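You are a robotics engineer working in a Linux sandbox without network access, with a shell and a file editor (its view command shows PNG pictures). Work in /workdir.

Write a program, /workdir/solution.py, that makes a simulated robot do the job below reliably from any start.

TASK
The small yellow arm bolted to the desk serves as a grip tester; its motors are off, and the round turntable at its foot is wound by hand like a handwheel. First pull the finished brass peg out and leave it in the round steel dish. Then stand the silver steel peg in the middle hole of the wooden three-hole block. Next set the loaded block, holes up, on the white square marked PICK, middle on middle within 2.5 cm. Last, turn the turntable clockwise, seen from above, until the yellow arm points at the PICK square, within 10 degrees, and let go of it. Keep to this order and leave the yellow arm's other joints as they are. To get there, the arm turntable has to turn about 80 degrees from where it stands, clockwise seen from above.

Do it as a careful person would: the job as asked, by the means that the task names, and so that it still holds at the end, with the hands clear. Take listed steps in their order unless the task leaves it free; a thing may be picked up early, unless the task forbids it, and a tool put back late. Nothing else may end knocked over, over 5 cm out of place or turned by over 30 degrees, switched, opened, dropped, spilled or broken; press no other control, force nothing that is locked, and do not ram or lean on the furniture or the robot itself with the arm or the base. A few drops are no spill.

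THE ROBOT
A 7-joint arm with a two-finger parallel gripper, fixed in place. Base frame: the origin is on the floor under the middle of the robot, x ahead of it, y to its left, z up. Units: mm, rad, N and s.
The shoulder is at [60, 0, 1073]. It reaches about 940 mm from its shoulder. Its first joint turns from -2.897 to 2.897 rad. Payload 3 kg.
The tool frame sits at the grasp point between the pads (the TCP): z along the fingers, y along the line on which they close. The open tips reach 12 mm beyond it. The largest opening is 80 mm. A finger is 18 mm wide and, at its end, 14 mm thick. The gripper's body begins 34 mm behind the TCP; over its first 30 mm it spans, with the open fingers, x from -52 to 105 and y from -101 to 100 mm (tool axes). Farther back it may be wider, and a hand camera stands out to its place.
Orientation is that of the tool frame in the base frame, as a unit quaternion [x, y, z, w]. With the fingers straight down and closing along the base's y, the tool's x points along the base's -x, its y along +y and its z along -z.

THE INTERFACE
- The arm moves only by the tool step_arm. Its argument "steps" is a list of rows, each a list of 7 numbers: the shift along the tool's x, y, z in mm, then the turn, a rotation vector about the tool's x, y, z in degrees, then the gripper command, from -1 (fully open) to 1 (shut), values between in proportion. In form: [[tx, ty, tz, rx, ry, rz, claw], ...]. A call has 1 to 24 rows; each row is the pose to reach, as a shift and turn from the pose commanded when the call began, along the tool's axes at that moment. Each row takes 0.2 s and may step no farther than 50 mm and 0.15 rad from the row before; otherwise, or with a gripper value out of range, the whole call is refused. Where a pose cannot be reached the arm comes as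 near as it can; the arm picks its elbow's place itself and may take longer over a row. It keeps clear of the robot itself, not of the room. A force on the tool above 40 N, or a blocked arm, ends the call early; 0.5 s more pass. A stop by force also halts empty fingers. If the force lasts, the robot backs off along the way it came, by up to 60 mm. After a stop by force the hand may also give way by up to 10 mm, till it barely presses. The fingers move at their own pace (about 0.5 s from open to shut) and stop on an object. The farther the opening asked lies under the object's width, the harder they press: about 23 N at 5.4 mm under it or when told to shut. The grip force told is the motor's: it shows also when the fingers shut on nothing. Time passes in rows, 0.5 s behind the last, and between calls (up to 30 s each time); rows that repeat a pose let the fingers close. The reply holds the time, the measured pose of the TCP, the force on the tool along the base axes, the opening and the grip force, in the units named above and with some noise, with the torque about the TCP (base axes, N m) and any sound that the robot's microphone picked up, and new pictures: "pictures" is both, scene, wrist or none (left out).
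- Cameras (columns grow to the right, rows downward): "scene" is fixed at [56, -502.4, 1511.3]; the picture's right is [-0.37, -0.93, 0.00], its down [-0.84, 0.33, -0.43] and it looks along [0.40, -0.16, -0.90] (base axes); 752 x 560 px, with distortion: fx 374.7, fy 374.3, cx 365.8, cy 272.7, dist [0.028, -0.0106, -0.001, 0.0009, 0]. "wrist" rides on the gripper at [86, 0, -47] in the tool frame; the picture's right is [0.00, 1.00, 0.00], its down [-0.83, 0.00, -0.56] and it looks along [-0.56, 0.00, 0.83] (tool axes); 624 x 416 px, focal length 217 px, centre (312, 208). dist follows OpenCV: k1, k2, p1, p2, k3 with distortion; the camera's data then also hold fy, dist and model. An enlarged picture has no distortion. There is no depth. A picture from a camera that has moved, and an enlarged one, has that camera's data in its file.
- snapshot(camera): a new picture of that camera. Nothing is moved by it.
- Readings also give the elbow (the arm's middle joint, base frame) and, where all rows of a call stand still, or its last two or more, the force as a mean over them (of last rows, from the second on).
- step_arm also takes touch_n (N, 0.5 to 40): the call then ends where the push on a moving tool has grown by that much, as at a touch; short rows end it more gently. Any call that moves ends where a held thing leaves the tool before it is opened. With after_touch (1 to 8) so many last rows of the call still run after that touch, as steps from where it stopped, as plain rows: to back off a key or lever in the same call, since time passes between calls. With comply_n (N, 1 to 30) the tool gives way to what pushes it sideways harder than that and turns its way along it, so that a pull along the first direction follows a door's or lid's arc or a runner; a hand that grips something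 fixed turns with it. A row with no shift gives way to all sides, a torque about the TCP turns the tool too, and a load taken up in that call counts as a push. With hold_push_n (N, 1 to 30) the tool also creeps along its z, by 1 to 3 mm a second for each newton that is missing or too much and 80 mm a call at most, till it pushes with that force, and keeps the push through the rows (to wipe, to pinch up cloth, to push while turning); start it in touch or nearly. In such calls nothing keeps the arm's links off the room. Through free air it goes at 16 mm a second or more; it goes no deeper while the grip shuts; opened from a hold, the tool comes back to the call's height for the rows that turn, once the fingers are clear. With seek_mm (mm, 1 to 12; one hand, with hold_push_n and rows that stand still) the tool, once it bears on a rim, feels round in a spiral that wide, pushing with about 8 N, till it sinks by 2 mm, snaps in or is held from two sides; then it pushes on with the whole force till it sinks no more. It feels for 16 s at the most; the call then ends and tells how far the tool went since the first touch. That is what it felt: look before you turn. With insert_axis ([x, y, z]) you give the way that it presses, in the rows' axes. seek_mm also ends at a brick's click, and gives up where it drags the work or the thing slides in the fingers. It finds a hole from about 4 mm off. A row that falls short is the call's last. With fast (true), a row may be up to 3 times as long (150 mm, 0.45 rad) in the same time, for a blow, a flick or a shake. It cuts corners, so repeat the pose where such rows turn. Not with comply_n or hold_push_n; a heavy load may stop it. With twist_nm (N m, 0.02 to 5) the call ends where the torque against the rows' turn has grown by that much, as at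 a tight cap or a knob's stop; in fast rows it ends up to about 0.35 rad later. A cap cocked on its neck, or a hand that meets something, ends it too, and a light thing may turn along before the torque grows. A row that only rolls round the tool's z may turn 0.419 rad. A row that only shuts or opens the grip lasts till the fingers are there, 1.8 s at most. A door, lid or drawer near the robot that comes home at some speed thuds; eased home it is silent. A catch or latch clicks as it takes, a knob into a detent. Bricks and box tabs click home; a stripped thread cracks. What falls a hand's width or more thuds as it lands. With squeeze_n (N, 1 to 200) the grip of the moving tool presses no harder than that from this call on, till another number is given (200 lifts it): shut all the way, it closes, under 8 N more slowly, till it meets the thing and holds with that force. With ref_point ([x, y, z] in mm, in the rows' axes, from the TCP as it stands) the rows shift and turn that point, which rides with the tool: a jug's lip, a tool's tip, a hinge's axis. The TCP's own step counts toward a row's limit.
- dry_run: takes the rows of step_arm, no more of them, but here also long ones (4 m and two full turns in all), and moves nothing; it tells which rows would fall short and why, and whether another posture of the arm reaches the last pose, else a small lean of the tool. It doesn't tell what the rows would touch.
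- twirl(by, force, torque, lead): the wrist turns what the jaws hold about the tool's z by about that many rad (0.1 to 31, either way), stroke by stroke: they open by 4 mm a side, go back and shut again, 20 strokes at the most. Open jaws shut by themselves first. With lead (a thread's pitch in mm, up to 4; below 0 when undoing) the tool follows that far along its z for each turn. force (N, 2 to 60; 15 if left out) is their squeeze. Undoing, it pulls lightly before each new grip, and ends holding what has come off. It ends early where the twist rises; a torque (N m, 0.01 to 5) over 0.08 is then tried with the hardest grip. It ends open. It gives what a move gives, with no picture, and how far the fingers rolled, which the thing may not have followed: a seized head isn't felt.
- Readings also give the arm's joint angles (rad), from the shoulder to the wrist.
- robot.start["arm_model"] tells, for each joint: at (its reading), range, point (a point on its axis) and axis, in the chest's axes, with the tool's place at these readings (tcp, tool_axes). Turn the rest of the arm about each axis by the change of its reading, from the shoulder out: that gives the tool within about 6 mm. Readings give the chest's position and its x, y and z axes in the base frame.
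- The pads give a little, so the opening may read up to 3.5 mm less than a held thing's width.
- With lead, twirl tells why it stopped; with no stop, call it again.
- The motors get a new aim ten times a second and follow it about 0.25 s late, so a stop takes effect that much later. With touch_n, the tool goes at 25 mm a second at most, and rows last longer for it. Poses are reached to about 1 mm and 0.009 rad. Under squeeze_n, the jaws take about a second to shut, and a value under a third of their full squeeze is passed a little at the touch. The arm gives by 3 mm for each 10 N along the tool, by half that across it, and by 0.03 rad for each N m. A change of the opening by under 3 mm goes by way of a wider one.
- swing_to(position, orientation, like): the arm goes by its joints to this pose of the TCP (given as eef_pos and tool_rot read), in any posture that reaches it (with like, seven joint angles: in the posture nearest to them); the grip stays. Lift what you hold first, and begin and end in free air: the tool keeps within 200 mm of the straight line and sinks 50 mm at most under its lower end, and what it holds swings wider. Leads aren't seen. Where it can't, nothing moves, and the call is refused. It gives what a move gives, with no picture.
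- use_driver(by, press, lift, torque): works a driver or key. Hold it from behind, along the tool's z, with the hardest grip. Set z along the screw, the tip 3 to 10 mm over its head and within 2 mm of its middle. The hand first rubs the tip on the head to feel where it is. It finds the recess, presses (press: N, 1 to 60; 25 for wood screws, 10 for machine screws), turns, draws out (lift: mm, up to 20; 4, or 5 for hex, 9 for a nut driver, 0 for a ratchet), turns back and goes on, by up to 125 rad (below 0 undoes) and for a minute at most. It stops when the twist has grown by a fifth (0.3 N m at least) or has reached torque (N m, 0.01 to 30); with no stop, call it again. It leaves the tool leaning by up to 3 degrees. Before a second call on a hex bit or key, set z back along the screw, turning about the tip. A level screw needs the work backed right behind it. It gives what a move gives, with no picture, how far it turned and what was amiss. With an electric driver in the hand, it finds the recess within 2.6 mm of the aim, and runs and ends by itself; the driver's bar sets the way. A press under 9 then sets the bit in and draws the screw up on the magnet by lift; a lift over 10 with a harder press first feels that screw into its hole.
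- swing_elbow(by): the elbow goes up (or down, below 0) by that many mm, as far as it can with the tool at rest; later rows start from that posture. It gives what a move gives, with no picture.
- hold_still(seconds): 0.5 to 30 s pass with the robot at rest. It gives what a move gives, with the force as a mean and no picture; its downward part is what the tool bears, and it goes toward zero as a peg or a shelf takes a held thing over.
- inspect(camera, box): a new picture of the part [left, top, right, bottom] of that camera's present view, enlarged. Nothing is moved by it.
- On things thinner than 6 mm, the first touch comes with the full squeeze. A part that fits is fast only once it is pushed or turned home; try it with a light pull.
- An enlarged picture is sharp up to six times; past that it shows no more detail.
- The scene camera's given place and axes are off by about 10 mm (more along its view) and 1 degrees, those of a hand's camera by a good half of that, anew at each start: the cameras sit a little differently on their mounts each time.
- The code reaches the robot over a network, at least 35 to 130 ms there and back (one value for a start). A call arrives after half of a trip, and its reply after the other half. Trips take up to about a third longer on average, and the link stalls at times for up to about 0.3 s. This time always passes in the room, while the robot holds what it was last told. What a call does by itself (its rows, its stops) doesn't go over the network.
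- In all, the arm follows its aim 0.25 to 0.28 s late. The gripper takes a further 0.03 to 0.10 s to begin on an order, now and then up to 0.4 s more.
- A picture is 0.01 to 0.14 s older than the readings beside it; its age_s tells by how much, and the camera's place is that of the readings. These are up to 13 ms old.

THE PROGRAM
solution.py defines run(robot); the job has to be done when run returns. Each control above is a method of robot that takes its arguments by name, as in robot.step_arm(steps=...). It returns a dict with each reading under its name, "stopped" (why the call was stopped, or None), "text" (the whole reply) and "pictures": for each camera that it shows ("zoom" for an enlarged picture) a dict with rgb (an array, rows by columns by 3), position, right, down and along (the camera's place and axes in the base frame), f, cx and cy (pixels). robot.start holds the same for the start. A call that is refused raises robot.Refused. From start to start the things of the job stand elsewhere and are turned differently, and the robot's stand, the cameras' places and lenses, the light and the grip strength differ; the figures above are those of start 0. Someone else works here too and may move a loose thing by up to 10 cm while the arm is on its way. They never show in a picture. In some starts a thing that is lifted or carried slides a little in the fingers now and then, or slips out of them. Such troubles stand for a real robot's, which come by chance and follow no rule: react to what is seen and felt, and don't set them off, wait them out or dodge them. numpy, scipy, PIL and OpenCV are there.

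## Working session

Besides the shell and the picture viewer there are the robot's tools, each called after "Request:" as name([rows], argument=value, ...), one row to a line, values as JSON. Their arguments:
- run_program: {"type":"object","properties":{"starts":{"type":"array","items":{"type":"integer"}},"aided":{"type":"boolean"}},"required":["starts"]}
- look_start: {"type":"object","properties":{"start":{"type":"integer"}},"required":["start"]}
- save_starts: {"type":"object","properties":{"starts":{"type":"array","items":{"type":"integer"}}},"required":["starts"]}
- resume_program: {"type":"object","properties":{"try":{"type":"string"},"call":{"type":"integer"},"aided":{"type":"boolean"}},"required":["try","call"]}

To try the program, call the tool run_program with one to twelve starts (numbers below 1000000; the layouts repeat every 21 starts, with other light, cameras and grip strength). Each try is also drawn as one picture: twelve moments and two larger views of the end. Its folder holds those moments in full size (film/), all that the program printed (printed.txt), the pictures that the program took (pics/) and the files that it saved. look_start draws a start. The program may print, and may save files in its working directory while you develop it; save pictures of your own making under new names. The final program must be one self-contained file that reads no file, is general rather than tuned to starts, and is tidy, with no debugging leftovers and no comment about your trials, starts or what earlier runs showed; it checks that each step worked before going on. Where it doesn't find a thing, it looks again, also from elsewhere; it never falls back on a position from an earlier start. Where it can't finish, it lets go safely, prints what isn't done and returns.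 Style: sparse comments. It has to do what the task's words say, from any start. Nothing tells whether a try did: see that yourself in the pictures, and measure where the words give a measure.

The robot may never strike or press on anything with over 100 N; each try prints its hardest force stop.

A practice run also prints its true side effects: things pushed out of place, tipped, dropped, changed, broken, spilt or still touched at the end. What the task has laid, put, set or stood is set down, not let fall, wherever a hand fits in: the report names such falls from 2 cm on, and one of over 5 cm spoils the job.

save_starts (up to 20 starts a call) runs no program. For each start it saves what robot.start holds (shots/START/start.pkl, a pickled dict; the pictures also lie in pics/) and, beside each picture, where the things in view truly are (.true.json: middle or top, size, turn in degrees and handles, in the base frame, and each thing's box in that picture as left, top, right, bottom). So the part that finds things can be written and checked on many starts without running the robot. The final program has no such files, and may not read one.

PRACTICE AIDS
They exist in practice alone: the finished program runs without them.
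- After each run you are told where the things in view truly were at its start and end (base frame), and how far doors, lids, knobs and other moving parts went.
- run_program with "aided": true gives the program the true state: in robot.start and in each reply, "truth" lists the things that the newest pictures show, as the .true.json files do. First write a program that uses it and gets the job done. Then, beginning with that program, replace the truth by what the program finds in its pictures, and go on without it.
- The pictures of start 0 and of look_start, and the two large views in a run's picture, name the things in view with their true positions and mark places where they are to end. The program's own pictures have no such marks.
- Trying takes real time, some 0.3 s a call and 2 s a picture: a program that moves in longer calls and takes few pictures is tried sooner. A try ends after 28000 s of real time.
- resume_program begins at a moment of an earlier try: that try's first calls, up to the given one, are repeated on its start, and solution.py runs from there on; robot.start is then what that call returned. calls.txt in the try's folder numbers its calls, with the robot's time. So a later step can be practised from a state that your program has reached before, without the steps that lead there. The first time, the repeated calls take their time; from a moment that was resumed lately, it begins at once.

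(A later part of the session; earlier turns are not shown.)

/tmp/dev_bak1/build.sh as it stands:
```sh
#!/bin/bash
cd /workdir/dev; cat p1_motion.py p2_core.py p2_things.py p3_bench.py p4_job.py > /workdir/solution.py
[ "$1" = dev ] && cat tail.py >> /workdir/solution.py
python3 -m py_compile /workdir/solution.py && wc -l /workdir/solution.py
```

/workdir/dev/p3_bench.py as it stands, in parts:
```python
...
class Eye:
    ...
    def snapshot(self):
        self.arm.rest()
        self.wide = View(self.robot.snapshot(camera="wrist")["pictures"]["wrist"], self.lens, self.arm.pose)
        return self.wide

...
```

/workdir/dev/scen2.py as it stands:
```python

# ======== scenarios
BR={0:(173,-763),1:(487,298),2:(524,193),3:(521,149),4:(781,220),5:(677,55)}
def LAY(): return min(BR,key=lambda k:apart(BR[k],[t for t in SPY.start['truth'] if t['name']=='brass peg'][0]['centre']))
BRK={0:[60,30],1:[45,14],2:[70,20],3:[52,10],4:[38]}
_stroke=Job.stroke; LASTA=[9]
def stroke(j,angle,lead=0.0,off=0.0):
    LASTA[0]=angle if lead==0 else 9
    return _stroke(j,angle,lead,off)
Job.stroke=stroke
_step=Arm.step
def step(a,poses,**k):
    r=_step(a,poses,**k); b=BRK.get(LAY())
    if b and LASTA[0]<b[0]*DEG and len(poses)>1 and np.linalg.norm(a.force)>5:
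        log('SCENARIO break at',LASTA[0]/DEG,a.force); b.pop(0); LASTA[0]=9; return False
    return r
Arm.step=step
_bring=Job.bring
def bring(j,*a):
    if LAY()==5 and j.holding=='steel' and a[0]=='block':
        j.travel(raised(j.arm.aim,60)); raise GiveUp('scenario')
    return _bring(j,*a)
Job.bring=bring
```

```bash
cd /workdir && sed -n 1000,1618p solution.py
```

```text
            return False
        self.arm.go(*way, step=30 if self.holding else 45)
        return True

    def survey(self):
        """Looks at the desk from three sides, other ones each time, and finds everything anew."""
        self.surveys += 1
        shift = (0, 25, -20, 45)[self.surveys % 4]
        if not self.holding:
            self.arm.set_opening(80)
        views = [self.eye.snapshot() for heading, distance, slant in WIDE_VIEWS
                 if any(self.visit(self.view_of_pick(heading + s, distance, slant)) for s in (shift, 0))]
        if len(views) < 2:
            self.unwind()
            raise Retry("the desk could not be seen from enough sides")
        self.take_stock(views)

    def unwind(self):
        """Back to the plain posture, high over the near side of the desk."""
        arm, pose = self.arm, overlook(azimuth(self.pick.centre - SHOULDER))
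        arm.step(chain([arm.aim, *(self.route(pose) or [arm.aim])], 30))
        arm.aim = arm.pose
        if arm.p[2] > pose[0][2] - 50:
            arm.swing(pose)

    def take_stock(self, pictures):
        views = [self.past_hand(view) for view in pictures]
        self.desk = self.desk or desk_outline(views, self.pick.centre)
        if "foot plate" not in self.things:
            plates = MODELS["foot plate"].search(views, self.pick.centre, DESK, 480, 3, self.desk)
            if not plates:
                raise Retry("the yellow arm cannot be seen")
            plates = [plate.refined(views, reaches=(6, 4, 2.5)) for plate in plates]
            self.things["foot plate"] = max(plates, key=lambda plate: plate.score)
        heading, agreement = arm_heading(views, self.things["foot plate"].centre)
        if self.heading is None or agreement > 0.25:
            self.heading = heading
        views = [view.without(self.yellow_arm(), 4) for view in views]
        for name in ("stop button",) + LOOSE:
            if name != self.holding:
                self.guesses[name] = self.find(name, views, self.pick.centre, 480)
                if self.guesses[name] and not self.still_there(name, views):
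                    self.things[name] = self.guesses[name][0]
        cells = grid(self.pick.centre, 520, 520, 5, DESK + 14)
        views = [view.without(self.outlines(), 3) for view in views]
        (bare, seen), white = share(views, "desk", cells), share(views, "white", cells)[0]
        taken = (seen - bare - white > 0.66 * seen) & (self.desk.grown(-20).distance(cells) < 0)
        self.clutter = cells[ndimage.binary_opening(taken, np.ones((2, 2)))] + 11 * UP

    def still_there(self, name, views):
        if name not in self.things:
            return False
        thing, best = self.things[name], self.guesses[name][0]
        if apart(thing.centre, best.centre) < 7 and thing.model is best.model:
            return True
        return thing.likeness(*views)[0] > max(0.3, best.score - 0.25)

    def find(self, name, views, centre, span):
        """The likeliest places of a thing, best first."""
        if name in MODELS:
            found = MODELS[name].search(views, centre, DESK, span, 2, self.desk.grown(30))
            return [thing for thing in found if thing.score > 0.3]
        floors = {"block": BLOCK_TOP, "dish": DISH_FLOOR, "foot plate": DESK + PLATE[2]}
        supports = [(self.things[key], floor) for key, floor in floors.items()
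                    if key in self.things and key != self.holding and (name == "brass" or key == "block")]
        found = [thing for model in (UPRIGHT[name], LYING[name])
                 for thing in model.search(views, centre, DESK, span, 4, self.desk)]
        if name in self.strayed or self.fallen(name):
            found += [Thing(model, thing.centre, thing.yaw, 0.9 * thing.score) for model in LEANING[name]
                      for thing in model.search(views, centre, DESK, span, 3, self.desk)]
        found = [thing for thing in found if self.on_bare_desk(thing.centre)]
        for thing in found:
            thing.score -= 0.25 * (np.linalg.norm((self.doubtful - thing.centre)[:, :2], axis=1) < 8).any()
        for support, floor in supports:
            if apart(support.centre, centre) < span + 75:
                room = Box(support.centre, 2 * support.half + [0, 0, 200], support.R)
                found += LYING[name].search(views, support.centre, floor, 75, 1, room)
                if floor == DISH_FLOOR:
                    found += UPRIGHT[name].search(views, support.centre, floor, 45, 1)
                if floor == BLOCK_TOP:
                    for hole in support.centre + HOLES @ support.R.T:
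                        found += [Thing(thing.model, at(hole, thing.centre[2]), support.yaw, thing.score + 0.1)
                                  for thing in UPRIGHT[name].search(views, hole, floor - HOLE_DEPTH, 5)]
        return distinct(sorted((thing for thing in found if thing.score > 0.3), key=lambda thing: -thing.score))[:4]

    def on_bare_desk(self, place):
        return all(apart(place, thing.centre) > DISH_RADIUS - 6 if name == "dish" else
                   thing.distance(at(place, thing.centre[2])) > -2
                   for name, thing in self.things.items() if name in MODELS and name != self.holding)

    def glance(self):
        """Takes a picture and follows whatever it shows to have been moved."""
        view = self.past_hand(self.eye.snapshot())
        for name in LOOSE:
            thing = self.things.get(name)
            if thing is None or self.carried(name) or self.in_dish(name):
                continue
            taller = [other for other in self.outlines() if other is not thing and other.top() > thing.top() - 2]
            score, shown = thing.likeness(view.without(taller, 2))
            if score < 0.3 and (shown > 0.6 or name in MODELS):
                found, least = self.find(name, [view], thing.centre, 130), 0.55 if name in MODELS else 0.68
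                if found and found[0].score > least and apart(found[0].centre, thing.centre) > 4:
                    self.things[name] = found[0]

    def measure(self, name, view=None):
        """Measures a thing from where the hand is; False if the picture does not bear it out."""
        thing = self.things[name]
        pegs = [self.things[key] for key in METALS if name in MODELS and key in self.things and key != self.holding]
        view = self.past_hand(view or self.eye.zoom(thing)).without(pegs, 2)
        found = thing.refined([view])
        astray = name in METALS and (self.fallen(name) or name in self.strayed)
        if astray and (found.score < 0.8 or thing.model in LEANING[name]):
            rivals = [found] + [guess.refined([view]) for model in [LYING[name]] + LEANING[name]
                                for guess in model.search([view], thing.centre, max(thing.foot(), DESK), 35)]
            found = max((rival for rival in rivals if rival.model not in LEANING[name] or abs(rival.R[2, 2]) > 0.2),
                        key=lambda rival: rival.score - 0.1 * (rival.model in LEANING[name]), default=found)
        score, shown = found.likeness(view)
        if name in MODELS:
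            sure = found.score > 0.45
        else:
            sure = found.score > 0.55 and found.score + score > 1.1
        if sure:
            self.things[name] = found
            self.strayed.pop(name, None)
            self.clutter = self.clutter[found.distance(self.clutter * [1, 1, 0] + found.centre * UP) > 8 * astray]
        return sure

    def viewpoints(self, thing):
        points, options = self.obstacles(), []
        target = at(thing.centre, thing.centre[2] + thing.model.height / 4)
        distance = 190 + 0.2 * thing.model.size.max() + 30 * bool(self.holding)
        others = points[np.linalg.norm((points - thing.centre)[:, :2], axis=1) > thing.half[:2].max() + 8]
        for heading, slant in itertools.product(thing.yaw + np.arange(8) * np.pi / 4, (26, 40)):
            pose = looking_at(target, heading, distance, slant * DEG)
            if within_reach(*pose):
                sight = np.linspace(target, pose[0] + pose[1] @ CAMERA, 14)[1:]
                line_of_sight = np.linalg.norm(others[:, None] - sight, axis=2).min(initial=99)
                gap = clearance(pose, HAND + fingers(80) + self.load(), points)
                if gap > 15:
                    options.append((crowding(gap - 15) + 2 * max(0, 25 - line_of_sight) + (slant - 26) / 2, pose))
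        return options

    def lose(self, name, place):
        self.things.pop(name, None)
        self.strayed.setdefault(name, at(place, DESK))

    def look_about(self, name):
        """Looks from all sides at where a thing was lost, and adds to the guesses."""
        place = self.strayed[name]
        bearing = azimuth(place - SHOULDER) + (0, 14, -14)[self.surveys % 3] * DEG
        self.things.pop(name, None)
        screens = self.yellow_arm() + [box for box in self.outlines() if box is not self.things.get("dish")]
        views = [self.past_hand(self.eye.snapshot()).without(screens, 1) for quarter in range(-1, 3)
                 if self.visit(looking_at(place, bearing + quarter * np.pi / 2, 310, 20 * DEG))]
        found = self.find(name, views, place, 200) if views else []
        self.guesses[name] = sorted(found + self.guesses.get(name, []), key=lambda thing: -thing.score)

    def confirm(self, name):
        for _ in range(2):
            try:
                pose = self.choose(self.viewpoints(self.things[name]))[1]
            except Retry:
                return False
            self.travel(pose)
            self.glance()
            if self.measure(name):
                return True
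            self.failures.append(pose)
        return False

    def examine(self, name):
        """A close look at a thing. Where it is not, the desk is searched again."""
        if not self.holding:
            self.arm.set_opening(80)
        for _ in range(4):
            if name in self.strayed:
                self.look_about(name)
            guesses = distinct(([self.things[name]] if name in self.things else []) + self.guesses.pop(name, []))[:3]
            for guess in guesses:
                self.things[name] = guess
                if self.confirm(name):
                    return self.things[name]
                self.doubtful = np.vstack([self.doubtful, guess.centre])
            self.lose(name, (guesses + [self.pick])[0].centre)
            self.survey()
        raise GiveUp(f"the {NAMES[name]} cannot be found")


# ---------------------------------------------------------------- the job

# Two stations on the way to the turntable, each for the yellow arm 0, 40 and 80 degrees short of PICK:
# place from its axis (away from PICK, left, up), heading and lean of the fingers.
STATIONS = ([(-230, 170, 230, -45, 35), (-250, 130, 220, -52, 28), (-265, 60, 205, -55, 25)],
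            [(-110, 140, 150, -36, 70), (-150, 110, 160, -45, 74), (-170, 40, 160, -47, 76)])

# Ways to press with the shut fingers: their lean, and where along the tool's x they touch.
FINGERTIP = ((0, 0), (0, 7), (0, -7), (20, 9), (-20, -9))


def levelled(R, held, axis):
    """The tool's orientation after the least turn that makes this axis of the held box vertical, fingers down."""
    direction = R @ held.R[:, axis] * (-1 if held.R[2, axis] > 0 else 1)
    normal = np.cross(direction, UP)
    return turn(normal * np.arctan2(np.linalg.norm(normal), direction[2]) / max(np.linalg.norm(normal), 1e-9)) @ R


def resting(held, R, spot, floor):
    """The tool pose that has the held box's middle over the spot and its lowest corner on the floor."""
    box = held.placed(np.zeros(3), R)
    return at(spot - box.centre, floor - box.foot()), R


class Job(Bench):
    def room(self, pose, opening, points):
        boxes = HAND + fingers(opening)
        on_the_way = min(clearance(raised(pose, height), boxes, points, False) for height in (0, 15, 35))
        return min(clearance(pose, HAND, points), on_the_way)

    def feel_load(self, view=None):
        """Checks that the load is still there, and notes how it sits in the fingers."""
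        if self.arm.width < 2 * self.held.half[1] - 5:
            raise Retry(f"the {NAMES[self.holding]} has left the fingers")
        view = view or self.eye.zoom(self.held.placed(*self.arm.pose).grown(8))
        parts = rims_before_fingers(self.held) if self.holding == "block" else PEG_PARTS
        support, held = in_hand(view, self.held, parts)
        if support > 0.45 and np.abs(held.corners() - self.held.corners()).max() > 2.5:
            self.held = held

    def drag(self, name, grasps):
        """Draws a fallen peg under the shut fingertips to where there is room to take it."""
        arm, peg, points = self.arm, self.things[name], self.obstacles(name)
        flat = Thing(LYING[name], at(peg.centre, 0), peg.yaw)
        low = points[(points[:, 2] < DESK + 40) & (np.linalg.norm(points - peg.centre, axis=1) < 180)] * [1, 1, 0]
        ends, touches = [], []
        for direction, length in itertools.product(np.arange(12) * np.pi / 6, (45, 90)):
            shift = rz(direction) @ [length, 0, 0]
            gaps = [flat.distance(low - s * shift).min(initial=40) for s in np.linspace(0, 1, 12)]
            if min(gaps) > min(gaps[0] - 1, 5) and self.desk.grown(-60).distance(peg.centre + shift) < 0:
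                moved = Thing(LYING[name], at(peg.centre + shift, DESK + PEG[0] / 2), peg.yaw)
                cost = min([999] + [option[0] for option in grasps(moved, points)])
                ends.append((cost + length / 9 - gaps[-1] / 2, shift))
        for eighth, along, (lean, x), y in itertools.product(range(8), (0, 20, -20), FINGERTIP, (0, 11, -11)):
            R = tool(peg.yaw + eighth * np.pi / 4, lean * DEG)
            pose = peg.centre + along * peg.R[:, 2] + 8 * UP - R @ [x, y, 12], R
            if within_reach(*pose):
                touches.append((abs(lean) + abs(x) + abs(y) + abs(along), pose))
        touches.sort(key=lambda touch: touch[0] + crowding(self.room(touch[1], 0, points)))
        ends.sort(key=lambda end: end[0])
        options = []
        for (cost, shift), (awkward, (p, R)) in itertools.product(ends[:4], touches[:25]):
            if within_reach(p + shift, R):
                gap = min(self.room((p + s * shift, R), 0, points) for s in (0, 0.5, 1))
                options.append((cost + awkward + crowding(gap), (p, R), shift))
        arm.grip(0)
        _, pose, shift = self.choose(options, 25)
        self.travel(raised(pose, 25))
        self.failures.append(pose)
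        if arm.feel(-33 * UP, 3) and arm.p[2] < pose[0][2] + 8:
            arm.step(between(arm.aim, (arm.aim[0] + shift, arm.aim[1]), 5), hold_push_n=4)
            self.things[name] = Thing(LYING[name], at(peg.centre + arm.p - pose[0], DESK + PEG[0] / 2), peg.yaw)
        arm.aim = arm.pose
        arm.go(raised(arm.aim, 70), step=15)

    def take(self, name, grasps):
        """Picks up a thing that has just been examined. `grasps` gives the (cost, pose, opening) options for it."""
< truncated lines 266-311 >
...elf.examine(target)
            elif np.abs(held.corners() - self.held.corners()).max() < 5 and (not target or (
                    apart(planned.centre, self.things[target].centre) < 6 and
                    abs(wrap(planned.yaw - self.things[target].yaw, planned.model.period or 0.1)) < 0.15)):
                return option
        raise Retry("the place to set down at does not stay put")

    def put(self, pose, opening, floor=DESK):
        """Lowers the load till it touches, lets go and rises."""
        arm = self.arm
        arm.go(raised(pose, min(10, arm.p[2] - pose[0][2])), step=10)
        if not arm.feel((pose[0][2] - 10 - arm.p[2]) * UP, 3, 2):
            self.feel_load()
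            if not arm.feel(-30 * UP, 3, 2):
                raise Retry(f"the {NAMES[self.holding]} found nothing to rest on")
        if arm.p[2] > pose[0][2] + 8:
            self.failures.append(pose)
            raise Retry(f"the {NAMES[self.holding]} met something on the way down")
        self.let_go(opening, floor)

    def let_go(self, opening, floor):
        arm, name = self.arm, self.holding
        box = self.held.placed(*arm.pose)
        if name == "block":
            before = self.things["block"]
            after = Thing(before.model, at(box.centre, before.centre[2]), azimuth(box.R[:, 0]))
            for peg in METALS:
                if self.hole_of(peg) is not None:
                    self.things[peg] = Thing(UPRIGHT[peg], at(after.centre + after.R @ HOLES[self.hole_of(peg)],
                                                              self.things[peg].centre[2]), after.yaw)
            self.things[name] = after
        elif abs(box.R[2, 2]) > 0.97:
            self.things[name] = Thing(UPRIGHT[name], at(box.centre, floor + PEG[2] / 2), azimuth(box.R[:, 0]))
        else:
            self.things[name] = Thing(LYING[name], at(box.centre, floor + PEG[0] / 2), azimuth(box.R[:, 2]))
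        self.guesses.pop(name, None)
        arm.grip(opening)
        self.holding = None
        top = max(self.things[key].top() for key in (name, "steel") if key in self.things and
                  apart(self.things[key].centre, box.centre) < 80)
        back = arm.aim[0] - 30 * arm.R[:, 2] * (arm.R[2, 2] > -0.6)
        arm.go((back, arm.aim[1]), (at(back, max(top, arm.p[2]) + 30), arm.aim[1]), step=15)

    def peg_grasps(self, holds):
        """`holds` are the ways to take a standing peg, best first: height over its middle, lean of the fingers."""
        def grasps(peg, points):
            if peg.model in UPRIGHT.values():
                poses = [(12 * rank, (peg.centre + height * UP, tool(peg.yaw + k * np.pi / 2, lean * DEG)))
                         for k in range(4) for rank, (height, lean) in enumerate(holds)]
            else:
                poses = [(abs(shift), (peg.centre + shift * peg.R[:, 2] + 8 * UP, tool(peg.yaw + k * np.pi)))
                         for k in range(2) for shift in (0, -12, 12, -20, 20)]
            return [(cost + crowding(self.room(pose, opening, points)) + (32 - opening), pose, opening)
                    for cost, pose in poses for opening in (32, 24) if within_reach(*pose)]
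        return grasps

    def set_down(self, axis=None):
        """Leaves the load on a free spot of the desk nearby, with this axis of it upright."""
        opening = 2 * self.held.half[1] + 16
        axis = 2 if self.holding == "block" else axis

        def places(points):
            upright = np.abs(self.arm.R[2] @ self.held.R).argmax() if axis is None else axis
            level, options = levelled(self.arm.R, self.held, upright), []
            spots = grid(self.arm.p, 200, 200, 25, DESK).reshape(-1, 3)
            free = np.array([np.linalg.norm(points[:, :2] - spot[:2], axis=1).min() for spot in spots])
            costs = 0.05 * np.linalg.norm(spots - self.arm.p, axis=1) + np.maximum(0, self.held.half.max() + 45 - free)
            costs += 999 * (self.desk.grown(-90).distance(spots) > 0)
            costs += 30 * (np.linalg.norm(spots - self.pick.centre, axis=1) < 110)
            for index, heading in itertools.product(np.argsort(costs)[:10], np.arange(12) * np.pi / 6):
                pose = resting(self.held, rz(heading) @ level, spots[index], DESK)
                if within_reach(*pose):
                    gap = min(self.room(pose, opening, points), clearance(pose, [self.held], points, False))
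                    options.append((costs[index] + crowding(gap), pose))
            return options

        self.put(self.bring(None, places, 24)[1], opening)

    # The brass peg

    def brass_in_dish(self):
        return self.in_dish("brass")

    def move_brass(self):
        def places(points):
            options = []
            for heading, lean in itertools.product(np.arange(24) * np.pi / 12, (-28, -20, -10, 0, 15, 30)):
                pose = resting(self.held, tool(heading, lean * DEG), self.things["dish"].centre, DISH_FLOOR)
                box = self.held.placed(*pose)
                stands, sinks = abs(box.R[2, 2]) > 0.995, box.centre[2] - DISH_FLOOR - PEG[0] / 2
                if within_reach(*pose) and (stands or sinks < 19):
                    cost = 70 if stands else 3 * max(0, sinks - 12)
                    options.append((cost + crowding(self.room(pose, 26, points)), pose))
            return options

        if "dish" not in self.things:
            self.examine("dish")
        self.examine("brass")
        if self.brass_in_dish():
            return
        self.take("brass", self.peg_grasps(((20, 36), (20, 30), (20, 20))))
        self.put(self.bring("dish", places, 42)[1], 26, DISH_FLOOR)
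        self.examine("brass")

    # The steel peg

    def steel_in_block(self):
        return self.hole_of("steel") == 0

    def stand_steel_up(self):
        def grasps(peg, points):
            poses = [(abs(lean - 18) + (18 - shift),
                      (peg.centre - rz(heading) @ [shift, 0, 0] + 8.5 * UP, tool(heading, lean * DEG)))
                     for heading in (peg.yaw, peg.yaw + np.pi) for lean in (24, 18, 12) for shift in (18, 14)]
            return [(cost + crowding(self.room(pose, opening, points)) + (32 - opening), pose, opening)
                    for cost, pose in poses for opening in (32, 24) if within_reach(*pose)]

        self.take("steel", grasps)
        self.set_down(2)

    def over_hole(self, R):
        """The pose nearest to R that has the peg upright and square, its foot at the mouth of the middle hole."""
        block = self.things["block"]
        R = levelled(R, self.held, 2)
        R = rz(wrap(block.yaw - azimuth(R @ self.held.R[:, 0]), np.pi / 2)) @ R
        return resting(self.held, R, block.centre, BLOCK_TOP)

    def move_steel(self):
        def places(points):
            poses = [self.over_hole(rz(k * np.pi / 2) @ self.arm.R) for k in range(4)]
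            return [(crowding(self.room(raised(pose, -HOLE_DEPTH), 30, points)), pose)
                    for pose in poses if within_reach(*pose)]

        arm = self.arm
        if "block" not in self.things:
            self.examine("block")
        if self.examine("steel").model is LYING["steel"]:
            return self.stand_steel_up()
        if self.steel_in_block():
            return
        leaning = self.fallen("steel")
        self.take("steel", self.peg_grasps(((7, 0), (14, 0), (14, -20), (14, 20), (20, -25), (20, 25))))
        if leaning or self.held.centre[2] > PEG[2] / 2 - 5:
            return self.set_down()
        pose = self.bring("block", places, 24)[1]
        for nudge in (0, 0, 0.8, -0.8, 1.8, -1.8):
            arm.go(raised(self.over_hole(pose[1]), 8), step=10)
            view = self.eye.zoom(self.things["block"], self.held.placed(*arm.pose))
            self.feel_load(view)
            self.held = by_its_foot(view, self.held)
            if not self.measure("block", view):
                raise Retry("the block is not where it was")
            pose = self.over_hole(pose[1])
            arm.settle((pose[0] + nudge * pose[1][:, 0] + 4 * UP, pose[1]), 0.3)
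            if not arm.feel((pose[0][2] - 9 - arm.p[2]) * UP, 3, 1.5):
                break
            self.held = Box(self.held.centre + (pose[0][2] - arm.p[2]) * arm.R[2], PEG, self.held.R)
        else:
            raise Retry("the steel peg does not find the hole")
        if not arm.feel((pose[0][2] - HOLE_DEPTH - 8 - arm.p[2]) * UP, 4, 2):
            arm.go(raised(arm.aim, HOLE_DEPTH + 20), step=10)
            self.feel_load()
            raise Retry("the steel peg did not reach the floor of the hole")
        self.let_go(30, BLOCK_TOP - HOLE_DEPTH)
        self.examine("steel")

    # The block

    def block_on_pick(self):
        return "block" in self.things and apart(self.things["block"].centre, self.pick.centre) < 12

    def move_block(self):
        def grasps(block, points):
            headings, options = (block.yaw, block.yaw + np.pi), []
            for heading, shift, opening in itertools.product(headings, (38, 44, 52, 62, -38), (72, 66, 60)):
                pose = at(block.centre + rz(heading) @ [shift, 0, 0], DESK + 17), tool(heading)
                if within_reach(*pose):
                    cost = crowding(self.room(pose, opening, points)) + (72 - opening + abs(shift)) / 2
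                    options.append((cost, pose, opening))
            return options

        def places(points):
            level, options = levelled(self.arm.R, self.held, 2), []
            for heading in np.arange(24) * np.pi / 12:
                pose = resting(self.held, rz(heading) @ level, self.pick.centre, DESK)
                if within_reach(*pose):
                    gap = min(self.room(pose, 66, points), clearance(pose, [self.held], points, False))
                    options.append((crowding(gap) + 7 * abs(wrap(heading)), pose))
            return options

        self.examine("block")
        if self.block_on_pick():
            return
        self.take("block", grasps)
        self.put(self.bring(None, places, 20)[1], 66)
        self.examine("block")
        if not self.measure("steel"):
            self.examine("steel")

    # The turntable

    def aim_error(self):
        """How far the yellow arm has still to turn clockwise."""
        return wrap(self.heading - azimuth(self.pick.centre - self.things["foot plate"].centre))

    def arm_at_pick(self):
        return self.heading is not None and abs(self.aim_error()) < 7.5 * DEG

    def stroke(self, angle, lead=0.0, off=0.0):
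        """The pose in which the shut fingers bear on the turntable's near cheek, `angle` short of the goal.

        `lead` takes them off its edge, `off` away from its side."""
        axis = at(self.things["foot plate"].centre, 0)
        away = azimuth(axis - self.pick.centre)
        yaw, spin, depth = (np.interp(angle / DEG, (2, 25, 45, 60, 80), values) for values in (
            (-47, -44, -37, -28, -12), (158, 162, 173, 180, 180), (5, 3.5, 2, 1, 0)))
        R = tool(away + yaw * DEG, 76 * DEG) @ rz(spin * DEG)
        return axis + rz(away + np.pi + angle) @ [32 + lead, -34 - off, DESK + 86 + off / 3] - R @ [0, -14, depth], R

    def way_in(self, angle):
        """From above the desk to the turntable's side, behind the yellow arm."""
        axis = at(self.things["foot plate"].centre, DESK)
        away, way = azimuth(axis - self.pick.centre), []
        for station in STATIONS:
            *place, yaw, lean = (np.interp(angle / DEG, (0, 40, 80), values) for values in np.transpose(station))
            way.append((axis + rz(away) @ place, tool(away + yaw * DEG, lean * DEG) @ rz(np.pi)))
        return way + [self.stroke(angle, 8, 32)]

    def wind(self):
        arm, angle = self.arm, self.aim_error()
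        if not 0 < angle < 100 * DEG:
            raise Retry("the yellow arm does not stand where it can be wound from")
        way = self.way_in(angle)
        arm.set_opening(0)
        self.travel(way[0])
        arm.go(way[1])
        if abs(arm.joints[2]) > 1.5 or arm.joints[4] > -0.8 or arm.joints[5] < 0.4:
            arm.go(way[0])
            self.unwind()
            raise Retry("the elbow would not clear the desk")
        arm.go(way[2])
        if not arm.feel(self.stroke(angle, 8)[0] - arm.p, 5, 5):
            for angle in np.r_[np.arange(angle + 4 * DEG, 4 * DEG, -6 * DEG), DEG, DEG]:
                went = arm.step(between(arm.aim, arm.offset(self.stroke(angle)), 2.5, 0.05))
                if not went or np.linalg.norm(arm.force) > 30:
                    break
            arm.step(between(arm.aim, (arm.p + self.stroke(angle, 8)[0] - self.stroke(angle)[0], arm.R), 3))
        self.heading += angle - self.aim_error()
        way = self.way_in(angle)
        arm.step(between(arm.aim, way[2], 10))
        arm.go(*way[1::-1], step=25)
        self.survey()

    # The whole

    def steps(self):
        return [("the brass peg is not in the dish", self.brass_in_dish, self.move_brass),
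                ("the steel peg is not in the middle hole", self.steel_in_block, self.move_steel),
                ("the block is not on the PICK square", self.block_on_pick, self.move_block),
                ("the yellow arm does not point at the PICK square", self.arm_at_pick, self.wind)]

    def free_hand(self):
        arm = self.arm
        if self.holding and arm.width > 2 * self.held.half[1] - 5:
            arm.step(between(arm.aim, raised(arm.aim, 15), 8))
            return self.set_down()
        if self.holding:
            self.lose(self.holding, arm.p)
            self.holding = None
        arm.grip(min(80, max(arm.width + 14, 40 * (1 - arm.claw))))
        arm.step(between(arm.aim, raised(arm.aim, max(0, DESK + 110 - arm.p[2])), 15))

    def do(self):
        troubled = False
        for _ in range(20):
            try:
                if troubled:
                    self.free_hand()
                if not self.ready:
                    self.begin()
                elif troubled:
                    self.survey()
                troubled = False
                step = next((act for _, done, act in self.steps() if not done()), None)
                if step is None:
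                    return
                if not self.arm.plain():
                    self.unwind()
                step()
            except (Retry, self.arm.robot.Refused) as trouble:
                print(f"Looking again: {trouble}.")
                troubled = True
        raise GiveUp("too many attempts")


def run(robot):
    job = Job(robot)
    try:
        job.do()
        print("Done.")
    except (GiveUp, Retry, robot.Refused) as trouble:
        print(f"Stopped: {trouble}.")
        try:
            job.free_hand()
        except (GiveUp, Retry, robot.Refused):
            job.arm.feel(-150 * UP, 3)
            job.arm.grip(80)
            job.arm.step(between(job.arm.aim, raised(job.arm.aim, 80), 15))
        print("Not done: " + "; ".join(text for text, done, _ in job.steps() if not done()) + ".")
```

```bash
cd /workdir && ls runs/022_start118 && cat runs/022_start118/printed.txt && wc -l runs/022_start118/calls.txt && head -5 runs/022_start118/calls.txt && grep -n -i "force\|stop" runs/022_start118/calls.txt | head -60
```

```text
calls.txt
film
film.png
pics
printed.txt
solution.py
Looking again: the steel peg does not find the hole.
Done.
318 runs/022_start118/calls.txt
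1 3.5 s swing_to
2 4.3 s step_arm
3 5.1 s step_arm
4 5.2 s snapshot
5 5.6 s inspect
```

```bash
cd /workdir && ls dev && cat dev/build.sh && cat dev/tail*.py | head -150 && cat dev/notes.py | head -60
```

```text
a.png
b.png
base0.py
build.sh
data.py
exp1.py
exp2.py
h.py
ih1.py
ih2.py
ih3.py
joints.py
layouts.py
map.py
mkarm.py
mkhand.py
mkheld.py
notes.py
o1.txt
o2.txt
old
p1_motion.py
p2_core.py
p2_things.py
p3_aided.py
p3_bench.py
p4_job.py
panda.py
plan2.py
plan3.py
plan_tt.py
scen.py
scen2.py
sheet.py
sheet0.png
sheet1.png
sheet2.png
sheet3.png
show.py
spy.py
sub.py
t1.py
t10.py
t11.py
t12.py
t13.py
t14.py
t15.py
t16.py
t17.py
t18.py
t19.py
t2.py
t20.py
t21.py
t22.py
t23.py
t24.py
t25.py
t26.py
t27.py
t28.py
t29.py
t3.py
t30.py
t31.py
t4.py
t5.py
t6.py
t7.py
t8.py
t9.py
tail.py
trace.py
tri.py
#!/bin/bash
cd /workdir/dev; cat p1_motion.py p2_core.py p2_things.py p3_bench.py p4_job.py > /workdir/solution.py
[ -n "$1" ] && cat tail.py >> /workdir/solution.py
[ "$1" = scen ] && cat scen.py >> /workdir/solution.py
[ "$1" = scen2 ] && cat scen2.py >> /workdir/solution.py
python3 -m py_compile /workdir/solution.py && wc -l /workdir/solution.py


# ======== DEV TAIL
import json, time, traceback
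LIMIT=520
LOG=open('log.jsonl','w')
np.set_printoptions(precision=1,suppress=True,linewidth=200)
def log(*a):
    LOG.write(json.dumps(['note','[%d] '%SPY.n+' '.join(str(np.round(x,2)) if isinstance(x,float) else str(x) for x in a)])+'\n'); LOG.flush()
TN={'brass':'brass peg','steel':'steel peg','block':'peg block','dish':'steel parts dish','foot plate':'arm turntable','stop button':'emergency stop knob'}
class Spy:
    def __init__(s,r):
        s.r=r; s.start=r.start; s.Refused=r.Refused; s.T={}; s.n=0; s.take(r.start)
    def take(s,o):
        for t in o.get('truth',[]):
            if t['name']!='test cube':
                old=s.T.get(t['name'])
                s.T[t['name']]=t
                if old and 'centre' in t and t['name'] in('brass peg','steel peg','peg block','steel parts dish') and 'JOB' in globals():
                    h=TN.get(JOB.holding)
                    if np.abs(np.array(t['centre'])-old['centre']).max()>2 and t['name']!=h and not(h=='peg block' and t['name']=='steel peg'): log('MOVED',t['name'],old['centre'],'->',t['centre'],t['yaw'],t['tilt'])
    def __getattr__(s,name):
        def f(**kw):
            if s.n>LIMIT: raise RuntimeError('dev call limit')
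            o=getattr(s.r,name)(**kw); s.n+=1
            s.take(o)
            LOG.write(json.dumps([name,s.n,{k:(v if k!='steps' else v[-1]) for k,v in kw.items()},{k:v for k,v in o.items() if k not in('pictures','truth')},{k:v for k,v in s.T.items() if k in list(TN.values())+['pick sticker']}])+'\n'); LOG.flush()
            if o.get('stopped') and 'touch_n' not in kw: log('STOPPED',o['stopped'],o['contact_force'])
            return o
        return f
def err(name,t):
    T=SPY.T.get(TN[name])
    if T is None or t is None: return str(None if t is None else t.centre)
    d=t.centre-T['centre']
    return '%s err %s yaw %.1f sc %.2f'%('lying' if t.model in LYING.values() else 'leaning %.0f/%s'%(np.degrees(np.arccos(t.R[2,2])),T['tilt']) if t.model in sum(LEANING.values(),[]) else '',d[:3 if name in('brass','steel') else 2],wrap(t.yaw/DEG-T.get('yaw',0),(t.model.period or 1e-6)/DEG) if 'yaw' in T else 0,t.score)
def after(name,fn):
    old=getattr(Job,name)
    def f(self,*a,**k):
        t=time.time(); r=old(self,*a,**k); fn(self,r,time.time()-t,*a); return r
    setattr(Job,name,f)
def before(name):
    old=getattr(Job,name)
    def f(self,*a,**k):
        log('>>',name,*[x for x in a if isinstance(x,str)])
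        try: return old(self,*a,**k)
        except Exception as e:
            if not getattr(e,'told',0): log('!!',name,repr(e)); e.told=1
            raise
    setattr(Job,name,f)
for n in('move_brass','move_steel','move_block','wind','survey','set_down','free_hand','stand_steel_up','unwind','drag','look_about'): before(n)
def stock(j,r,t,*a):
    log('stock %.1fs'%t,'clutter',len(j.clutter),'theta',j.aim_error()/DEG,SPY.T.get('arm turntable',{}).get('now'),'pick',j.pick.centre-SPY.T.get('pick sticker',{}).get('top',0),'mount',j.eye.lens.mount[:3])
    for n,x in j.things.items(): log('    ',n,err(n,x),[round(float(g.score),2) for g in j.guesses.get(n,[])])
    json.dump(dict(clutter=j.clutter.tolist(),obst=j.obstacles().tolist()),open('stock%d.json'%SPY.n,'w'))
after('take_stock',stock)
_ah=arm_heading
def arm_heading(*a):
    r=_ah(*a); log('  heading agreement %.2f'%r[1]); return r
_bf=by_its_foot
def by_its_foot(v,peg):
    r=_bf(v,peg); log('  foot shift',r.centre-peg.centre); return r
_ih=in_hand
def in_hand(v,held,e):
    r=_ih(v,held,e); log('  in_hand %.2f'%r[0],r[1].centre-held.centre,turn_of(r[1].R@held.R.T)/DEG); return r
_ref=Thing.refined; _lik=Thing.likeness; LAST={}
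def ref(s,*a,**k): LAST['t']=r=_ref(s,*a,**k); return r
def lik(s,*a): LAST['l']=r=_lik(s,*a); return r
Thing.refined=ref; Thing.likeness=lik
after('measure',lambda j,r,t,n,*a:log('  measure',n,r,err(n,j.things[n] if r else LAST['t']),'col %.2f shown %.2f'%tuple(LAST['l'])))
_gl=Job.glance
def gl(j):
    old=dict(j.things); _gl(j)
    for n in old:
        if j.things[n] is not old[n]: log('  GLANCE moved',n,old[n].centre,'->',j.things[n].centre,err(n,j.things[n]))
Job.glance=gl
def fl(j,r,t,*a):
    T=SPY.T.get(TN[j.holding]); w=j.held.placed(*j.arm.pose)
    log('  held',j.held.centre,'tilt %.1f'%np.degrees(np.arccos(min(1,abs(w.R[2,2])))),*(('true',(T['centre']-j.arm.p)@j.arm.R,T['tilt']) if T else ()))
after('feel_load',fl)
after('choose',lambda j,r,t,*a:log('  choose %.1fs cost %.0f of %d'%(t,r[0],len(a[0])),r[1][0],'head %.0f tilt %.0f'%(tilt_and_heading(*r[1])[1]/DEG,np.linalg.norm(tilt_and_heading(*r[1])[0])/DEG),*r[2:]) if len(a)>1 or r[0]>20 else None)
_feel=Arm.feel
def feel(self,shift,*a):
    p=self.p; r=_feel(self,shift,*a); log('  feel',r,shift,'went',self.p-p,'z',self.p[2]); return r
Arm.feel=feel
_run,_Job=run,Job
class Job(_Job):
    def __init__(s,r):
        global JOB
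        super().__init__(r); JOB=s
def run(robot):
    global SPY
    SPY=Spy(robot)
    try: _run(SPY)
    except Exception as e: log(traceback.format_exc()[-900:]); print("CRASH",repr(e))
    log('END',JOB.arm.p,SPY.T.get('arm turntable',{}).get('now'))
import sys,json
for d in sys.argv[1:]:
    print('==',d)
    for l in open(d+'/log.jsonl'):
        r=json.loads(l)
        if r[0]=='note': print(r[1][:230])
```

```bash
cd /workdir && sed -n 1262,1315p solution.py; sed -n 100,215p runs/022_start118/calls.txt | tr '\n' ';'
```

```text
    def take(self, name, grasps):
        """Picks up a thing that has just been examined. `grasps` gives the (cost, pose, opening) options for it."""
        arm, thing, hover = self.arm, self.things[name], 62 if name == "block" else 34
        for attempt in range(5):
            options = grasps(thing, self.obstacles(name))
            if attempt < 2 and self.fallen(name) and min(map(self.cost, options), default=np.inf) > 100:
                self.drag(name, grasps)
                thing = self.examine(name)
                continue
            _, pose, opening = self.choose(options, hover)
            arm.set_opening(opening)
            self.travel((pose[0] + hover * UP, tool(tilt_and_heading(*pose)[1])))
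            self.glance()
            planned, thing = thing, self.things[name] if self.measure(name) else self.examine(name)
            twist = wrap(thing.yaw - planned.yaw, thing.model.period)
            shift, rise = apart(thing.centre, planned.centre), abs(thing.R[2, 2] - planned.R[2, 2])
            if apart(arm.p, pose[0]) < 5 and shift < 6 and abs(twist) < 0.3 and rise < 0.3:
                break
        else:
            raise Retry(f"the {NAMES[name]} does not stay put")
        pose = thing.centre + rz(twist) @ (pose[0] - planned.centre), rz(twist) @ pose[1]
        above = raised(pose, 26 if name == "block" else hover)
        arm.go(above, step=20)
        arm.settle(above, 0.6, 2)
        self.failures.append(pose)
        if arm.feel((pose[0][2] - arm.p[2]) * UP, 4, 5):
            raise Retry(f"the fingers met something on the way to the {NAMES[name]}")
        arm.grip(0)
        if abs(arm.width - 2 * thing.half[1] + 0.5) > 3.5:
            raise Retry(f"the fingers did not get hold of the {NAMES[name]}")
        self.failures.pop()
        held = thing.seen_from(*arm.pose)
        across = held.R[:, np.abs(held.R[1]).argmax()]
        square_on = np.cross(across, [0, 1, 0]) * np.sign(across[1])
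        self.holding, self.held = name, Box(held.centre * [1, 0, 1], 2 * held.half, turn(square_on) @ held.R)
        arm.go(raised(arm.aim, 24 + HOLE_DEPTH * (self.hole_of(name) is not None)), step=8)
        self.feel_load()

    def bring(self, target, places, hover):
        """Carries the load over its place, looks again, and returns the option (cost, pose, ...) that sets it down."""
        for _ in range(5):
            planned, held = self.things.get(target), self.held
            option = self.choose(places(self.obstacles()), hover)
            self.travel(raised(option[1], hover))
            self.feel_load()
            self.glance()
            if target and not self.measure(target):
                self.examine(target)
            elif np.abs(held.corners() - self.held.corners()).max() < 5 and (not target or (
                    apart(planned.centre, self.things[target].centre) < 6 and
                    abs(wrap(planned.yaw - self.things[target].yaw, planned.model.period or 0.1)) < 0.15)):
                return option
        raise Retry("the place to set down at does not stay put")
100 127.2 s step_arm;101 129.1 s step_arm;102 129.9 s step_arm;103 130.7 s step_arm;104 130.8 s inspect;105 132.5 s step_arm;106 133.3 s step_arm;107 134.1 s step_arm;108 134.9 s step_arm;109 137.1 s step_arm;110 137.9 s step_arm;111 138.7 s step_arm;112 138.8 s inspect;113 140.5 s step_arm;114 141.3 s step_arm;115 142.1 s step_arm;116 143.7 s step_arm;117 144.5 s step_arm;118 145.3 s step_arm;119 145.4 s inspect;120 146.5 s step_arm;121 147.3 s step_arm;122 148.1 s step_arm;123 148.9 s step_arm;124 150.6 s step_arm;125 151.4 s step_arm;126 152.2 s step_arm;127 152.2 s inspect;128 154.0 s step_arm;129 154.8 s step_arm;130 155.6 s step_arm;131 156.4 s step_arm;132 157.7 s step_arm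;133 158.8 s step_arm;134 159.9 s dry_run;135 162.1 s step_arm;136 162.9 s step_arm;137 163.0 s inspect;138 168.4 s snapshot;139 169.7 s step_arm;140 171.6 s step_arm;141 173.2 s step_arm;142 174.8 s step_arm;143 175.0 s dry_run;144 178.8 s step_arm;145 179.6 s step_arm;146 179.7 s snapshot;147 179.9 s dry_run;148 183.1 s step_arm;149 183.9 s step_arm;150 184.0 s snapshot;151 184.2 s dry_run;152 188.8 s step_arm;153 190.4 s step_arm;154 191.2 s step_arm;155 191.3 s snapshot;156 195.8 s dry_run;157 200.5 s step_arm;158 201.5 s step_arm;159 202.3 s step_arm;160 202.4 s snapshot;161 202.8 s inspect;162 203.4 s dry_run;163 207.5 s step_arm;164 208.3 s step_arm;165 208.4 s snapshot;166 208.8 s inspect;167 209.2 s dry_run;168 213.3 s step_arm;169 214.1 s step_arm;170 214.2 s snapshot;171 214.7 s inspect;172 225.1 s step_arm;173 225.4 s dry_run;174 227.1 s step_arm;175 229.7 s step_arm;176 232.3 s step_arm;177 233.9 s step_arm;178 234.2 s dry_run;179 235.7 s step_arm;180 236.4 s step_arm;181 236.6 s snapshot;182 236.7 s inspect;183 237.3 s dry_run;184 241.4 s step_arm;185 242.2 s step_arm;186 242.3 s snapshot;187 242.4 s inspect;188 243.9 s step_arm;189 244.7 s step_arm;190 245.5 s step_arm;191 247.5 s step_arm;192 249.1 s step_arm;193 250.3 s step_arm;194 251.1 s step_arm;195 251.2 s inspect;196 252.6 s dry_run;197 257.0 s step_arm;198 257.8 s step_arm;199 257.9 s inspect;200 258.0 s snapshot;201 259.1 s step_arm;202 261.2 s step_arm;203 262.9 s step_arm;204 264.5 s step_arm;205 264.8 s dry_run;206 268.5 s step_arm;207 269.3 s step_arm;208 269.4 s snapshot;209 269.6 s inspect;210 270.2 s dry_run;211 272.9 s step_arm;212 273.7 s step_arm;213 273.8 s snapshot;214 274.1 s inspect;215 275.6 s step_arm;
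```

```bash
cd /workdir && dev/build.sh && cmp solution.py /tmp/final_v1.py && echo "parts rebuild to the final file" && cp /tmp/final_v1.py dev/old/final_v1.py && dev/build.sh dev
```

```text
1618 /workdir/solution.py
parts rebuild to the final file
1713 /workdir/solution.py
```

Request:
run_program(starts=[118], aided=true)

```text
start 118: the program ran to its end; ended at 214 s after 173 calls; force stops 0; side effects: none; picture: runs/023_start118/film.png
truly, at the start (base frame, mm): brass peg middle [85.0, -408.0, 796.0], turned -180.0 degrees; steel parts dish middle [333.0, -745.0, 777.0], turned -70.0 degrees; steel peg middle [310.0, -540.0, 790.0], turned -180.0 degrees; peg hole b top [35.0, -408.0, 766.0], turned -180.0 degrees; peg block middle [35.0, -408.0, 773.0], turned -180.0 degrees; pick sticker top [80.0, -670.0, 760.0], turned -180.0 degrees; arm turntable middle [80.0, -900.0, 852.0], turned to 80.0 degrees (shut 0.0, open 90.0); test cube middle [-164.0, -555.0, 772.0], turned -161.0 degrees; test cube middle [-92.0, -563.0, 772.0], turned -175.0 degrees; test cube middle [-236.0, -563.0, 772.0], turned -147.0 degrees; test cube middle [-20.0, -555.0, 772.0], turned 171.0 degrees; cross screwdriver middle [-380.0, -575.0, 775.0], turned -176.0 degrees; left gripper jaw middle [-128.0, -836.0, 924.0], slid to 0.0 (shut 0.0, open 21.0); arm wrist link middle [-133.0, -862.0, 963.0], turned to 90.0 degrees (shut 0.0, open 90.0); forearm link middle [-79.0, -872.0, 998.0], turned to 55.0 degrees (shut 0.0, open 120.0)
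truly, at the end (base frame, mm): brass peg middle [331.0, -753.0, 778.0], turned -180.0 degrees; steel parts dish middle [333.0, -745.0, 777.0], turned -70.0 degrees; steel peg middle [81.0, -669.0, 796.0], turned 180.0 degrees; peg hole b top [81.0, -670.0, 766.0], turned 180.0 degrees; peg block middle [81.0, -670.0, 773.0], turned 180.0 degrees; pick sticker top [80.0, -670.0, 760.0], turned -180.0 degrees; arm turntable middle [80.0, -900.0, 852.0], turned to 2.8 degrees (shut 0.0, open 90.0); forearm link middle [72.0, -738.0, 997.0], turned to 55.3 degrees (shut 0.0, open 120.0); arm wrist link middle [70.0, -684.0, 962.0], turned to 90.0 degrees (shut 0.0, open 90.0); right gripper jaw middle [43.0, -686.0, 922.0], slid to 0.0 (shut 0.0, open 21.0); upper arm link middle [77.0, -849.0, 948.0], turned to 35.2 degrees (shut 0.0, open 85.0); left gripper jaw middle [96.0, -683.0, 922.0], slid to 0.0 (shut 0.0, open 21.0); test cube middle [-92.0, -563.0, 772.0], turned -175.0 degrees; test cube middle [-20.0, -555.0, 772.0], turned 171.0 degrees; test cube middle [-164.0, -555.0, 772.0], turned -161.0 degrees; test cube middle [-236.0, -563.0, 772.0], turned -147.0 degrees
truly, parts that move: arm turntable turns from 0 (shut) to 90 (open) degrees: 80 at the start, 2.8 to 80 on the way, 2.8 at the end; left gripper jaw slides from 0 (shut) to 21 (open) mm: 0 at the start, 0 to 0 on the way, 0 at the end; arm wrist link turns from 0 (shut) to 90 (open) degrees: 90 at the start, 90 to 90 on the way, 90 at the end; forearm link turns from 0 (shut) to 120 (open) degrees: 55 at the start, 55 to 55.3 on the way, 55.3 at the end; emergency stop knob slides from 0 (shut) to 7 (open) mm: 0 at the start, 0 to 0 on the way, 0 at the end; upper arm link turns from 0 (shut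) to 85 (open) degrees: 35 at the start, 35 to 35.2 on the way, 35.2 at the end; bench scale tare button slides from 0 (shut) to 2 (open) mm: -0 at the start, -0 to -0 on the way, -0 at the end; right gripper jaw slides from 0 (shut) to 21 (open) mm: 0 at the start, 0 to 0 on the way, 0 at the end
Done.
```

```bash
cd /workdir && sed -n 66,142p runs/022_start118/calls.txt | tr '\n' ';'; ls runs/022_start118/pics | grep png | tr '\n' ' '; cat > solution.py <<'E'
import numpy as np
from scipy.spatial.transform import Rotation
def run(robot):
    s=robot.start
    print(s["text"][:700])
    p=np.array(s["eef_pos"]);R=Rotation.from_quat(s["tool_rot"]).as_matrix()
    o=robot.snapshot(camera="wrist")
    for t in o.get("truth",[]):
        if t["name"] in("steel peg","peg block"):
            print(t["name"],t["centre"],t.get("yaw"),t.get("tilt"),"in tool",np.round((np.array(t["centre"])-p)@R,1))
    robot.inspect(camera="wrist",box=[222,200,402,320])
    robot.snapshot(camera="scene")
E
```

```text
66 86.2 s step_arm;67 86.3 s snapshot;68 86.5 s inspect;69 87.3 s dry_run;70 92.0 s step_arm;71 94.6 s step_arm;72 95.4 s step_arm;73 95.5 s snapshot;74 95.7 s inspect;75 97.0 s step_arm;76 97.8 s step_arm;77 99.8 s step_arm;78 101.4 s step_arm;79 102.6 s step_arm;80 103.4 s step_arm;81 103.5 s inspect;82 109.0 s dry_run;83 112.9 s step_arm;84 113.7 s step_arm;85 113.8 s inspect;86 115.0 s snapshot;87 115.4 s inspect;88 116.6 s step_arm;89 117.4 s step_arm;90 117.5 s inspect;91 118.6 s step_arm;92 119.4 s step_arm;93 120.2 s step_arm;94 121.0 s step_arm;95 122.8 s step_arm;96 123.6 s step_arm;97 124.4 s step_arm;98 124.5 s inspect;99 126.4 s step_arm;100 127.2 s step_arm;101 129.1 s step_arm;102 129.9 s step_arm;103 130.7 s step_arm;104 130.8 s inspect;105 132.5 s step_arm;106 133.3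 s step_arm;107 134.1 s step_arm;108 134.9 s step_arm;109 137.1 s step_arm;110 137.9 s step_arm;111 138.7 s step_arm;112 138.8 s inspect;113 140.5 s step_arm;114 141.3 s step_arm;115 142.1 s step_arm;116 143.7 s step_arm;117 144.5 s step_arm;118 145.3 s step_arm;119 145.4 s inspect;120 146.5 s step_arm;121 147.3 s step_arm;122 148.1 s step_arm;123 148.9 s step_arm;124 150.6 s step_arm;125 151.4 s step_arm;126 152.2 s step_arm;127 152.2 s inspect;128 154.0 s step_arm;129 154.8 s step_arm;130 155.6 s step_arm;131 156.4 s step_arm;132 157.7 s step_arm;133 158.8 s step_arm;134 159.9 s dry_run;135 162.1 s step_arm;136 162.9 s step_arm;137 163.0 s inspect;138 168.4 s snapshot;139 169.7 s step_arm;140 171.6 s step_arm;141 173.2 s step_arm;142 174.8 s step_arm;000_scene.png 000_wrist.png 005_wrist.png 006_zoom.png 010_wrist.png 011_zoom.png 015_wrist.png 016_zoom.png 021_wrist.png 022_zoom.png 028_zoom.png 032_zoom.png 037_zoom.png 042_wrist.png 043_zoom.png 049_wrist.png 050_zoom.png 058_zoom.png 063_zoom.png 064_wrist.png 065_zoom.png 074_wrist.png 075_zoom.png 080_wrist.png 081_zoom.png 087_wrist.png 088_zoom.png 097_zoom.png 102_zoom.png 103_wrist.png 105_zoom.png 108_zoom.png 117_zoom.png 124_zoom.png 133_zoom.png 141_zoom.png 150_zoom.png 161_zoom.png 162_wrist.png 171_wrist.png 176_wrist.png 181_wrist.png 187_wrist.png 188_zoom.png 193_wrist.png 194_zoom.png 198_wrist.png 199_zoom.png 210_wrist.png 211_zoom.png 216_wrist.png 217_zoom.png 226_zoom.png 230_zoom.png 231_wrist.png 240_wrist.png 241_zoom.png 245_wrist.png 246_zoom.png 255_zoom.png 259_zoom.png 260_wrist.png 261_zoom.png 264_zoom.png 273_zoom.png 282_wrist.png 283_zoom.png 288_wrist.png 289_zoom.png 293_wrist.png 294_zoom.png 300_zoom.png 305_zoom.png 306_wrist.png 314_wrist.png 315_zoom.png 316_zoom.png 348_wrist.png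 352_wrist.png 357_wrist.png 
```

Request:
resume_program(try="runs/022_start118", call=81, aided=true)

```text
start 118: the program ran to its end; ended at 103 s after 3 calls; force stops 0; side effects: steel peg is still touched; picture: runs/024_start118/film.png
truly, at the start (base frame, mm): brass peg middle [85.0, -408.0, 796.0], turned -180.0 degrees; steel parts dish middle [333.0, -745.0, 777.0], turned -70.0 degrees; steel peg middle [310.0, -540.0, 790.0], turned -180.0 degrees; peg hole b top [35.0, -408.0, 766.0], turned -180.0 degrees; peg block middle [35.0, -408.0, 773.0], turned -180.0 degrees; pick sticker top [80.0, -670.0, 760.0], turned -180.0 degrees; arm turntable middle [80.0, -900.0, 852.0], turned to 80.0 degrees (shut 0.0, open 90.0); test cube middle [-164.0, -555.0, 772.0], turned -161.0 degrees; test cube middle [-92.0, -563.0, 772.0], turned -175.0 degrees; test cube middle [-236.0, -563.0, 772.0], turned -147.0 degrees; test cube middle [-20.0, -555.0, 772.0], turned 171.0 degrees; cross screwdriver middle [-380.0, -575.0, 775.0], turned -176.0 degrees; left gripper jaw middle [-128.0, -836.0, 924.0], slid to 0.0 (shut 0.0, open 21.0); arm wrist link middle [-133.0, -862.0, 963.0], turned to 90.0 degrees (shut 0.0, open 90.0); forearm link middle [-79.0, -872.0, 998.0], turned to 55.0 degrees (shut 0.0, open 120.0)
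truly, at the end (base frame, mm): brass peg middle [332.0, -756.0, 778.0], turned -180.0 degrees; steel parts dish middle [333.0, -745.0, 777.0], turned -70.0 degrees; steel peg middle [310.0, -540.0, 814.0], turned -180.0 degrees; peg hole b top [35.0, -408.0, 766.0], turned 180.0 degrees; peg block middle [35.0, -408.0, 773.0], turned 180.0 degrees; pick sticker top [80.0, -670.0, 760.0], turned -180.0 degrees; arm turntable middle [80.0, -900.0, 852.0], turned to 80.0 degrees (shut 0.0, open 90.0); emergency stop knob middle [330.0, -640.0, 836.0], slid to 0.0 (shut 0.0, open 7.0); bench scale tare button middle [260.0, -864.0, 779.0], slid to -0.0 (shut 0.0, open 2.0); test cube middle [-20.0, -555.0, 772.0], turned 171.0 degrees; test cube middle [-92.0, -563.0, 772.0], turned -175.0 degrees; bench scale middle [315.0, -950.0, 769.0], turned 180.0 degrees
truly, parts that move: arm turntable turns from 0 (shut) to 90 (open) degrees: 80 at the start, 80 to 80 on the way, 80 at the end; left gripper jaw slides from 0 (shut) to 21 (open) mm: 0 at the start, 0 to 0 on the way, 0 at the end; arm wrist link turns from 0 (shut) to 90 (open) degrees: 90 at the start, 90 to 90 on the way, 90 at the end; forearm link turns from 0 (shut) to 120 (open) degrees: 55 at the start, 55 to 55 on the way, 55 at the end; emergency stop knob slides from 0 (shut) to 7 (open) mm: 0 at the start, 0 to 0 on the way, 0 at the end; upper arm link turns from 0 (shut) to 85 (open) degrees: 35 at the start, 35 to 35 on the way, 35 at the end; bench scale tare button slides from 0 (shut) to 2 (open) mm: -0 at the start, -0 to -0 on the way, -0 at the end
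1.28 times; it has an f, cx and cy of its own
steel peg [310.0, -540.0, 814.0] -180.0 0 in tool [-1.   0.2  7.2]
peg block [35.0, -408.0, 773.0] 180.0 0 in tool [ 132.6 -274.    48.4]
```

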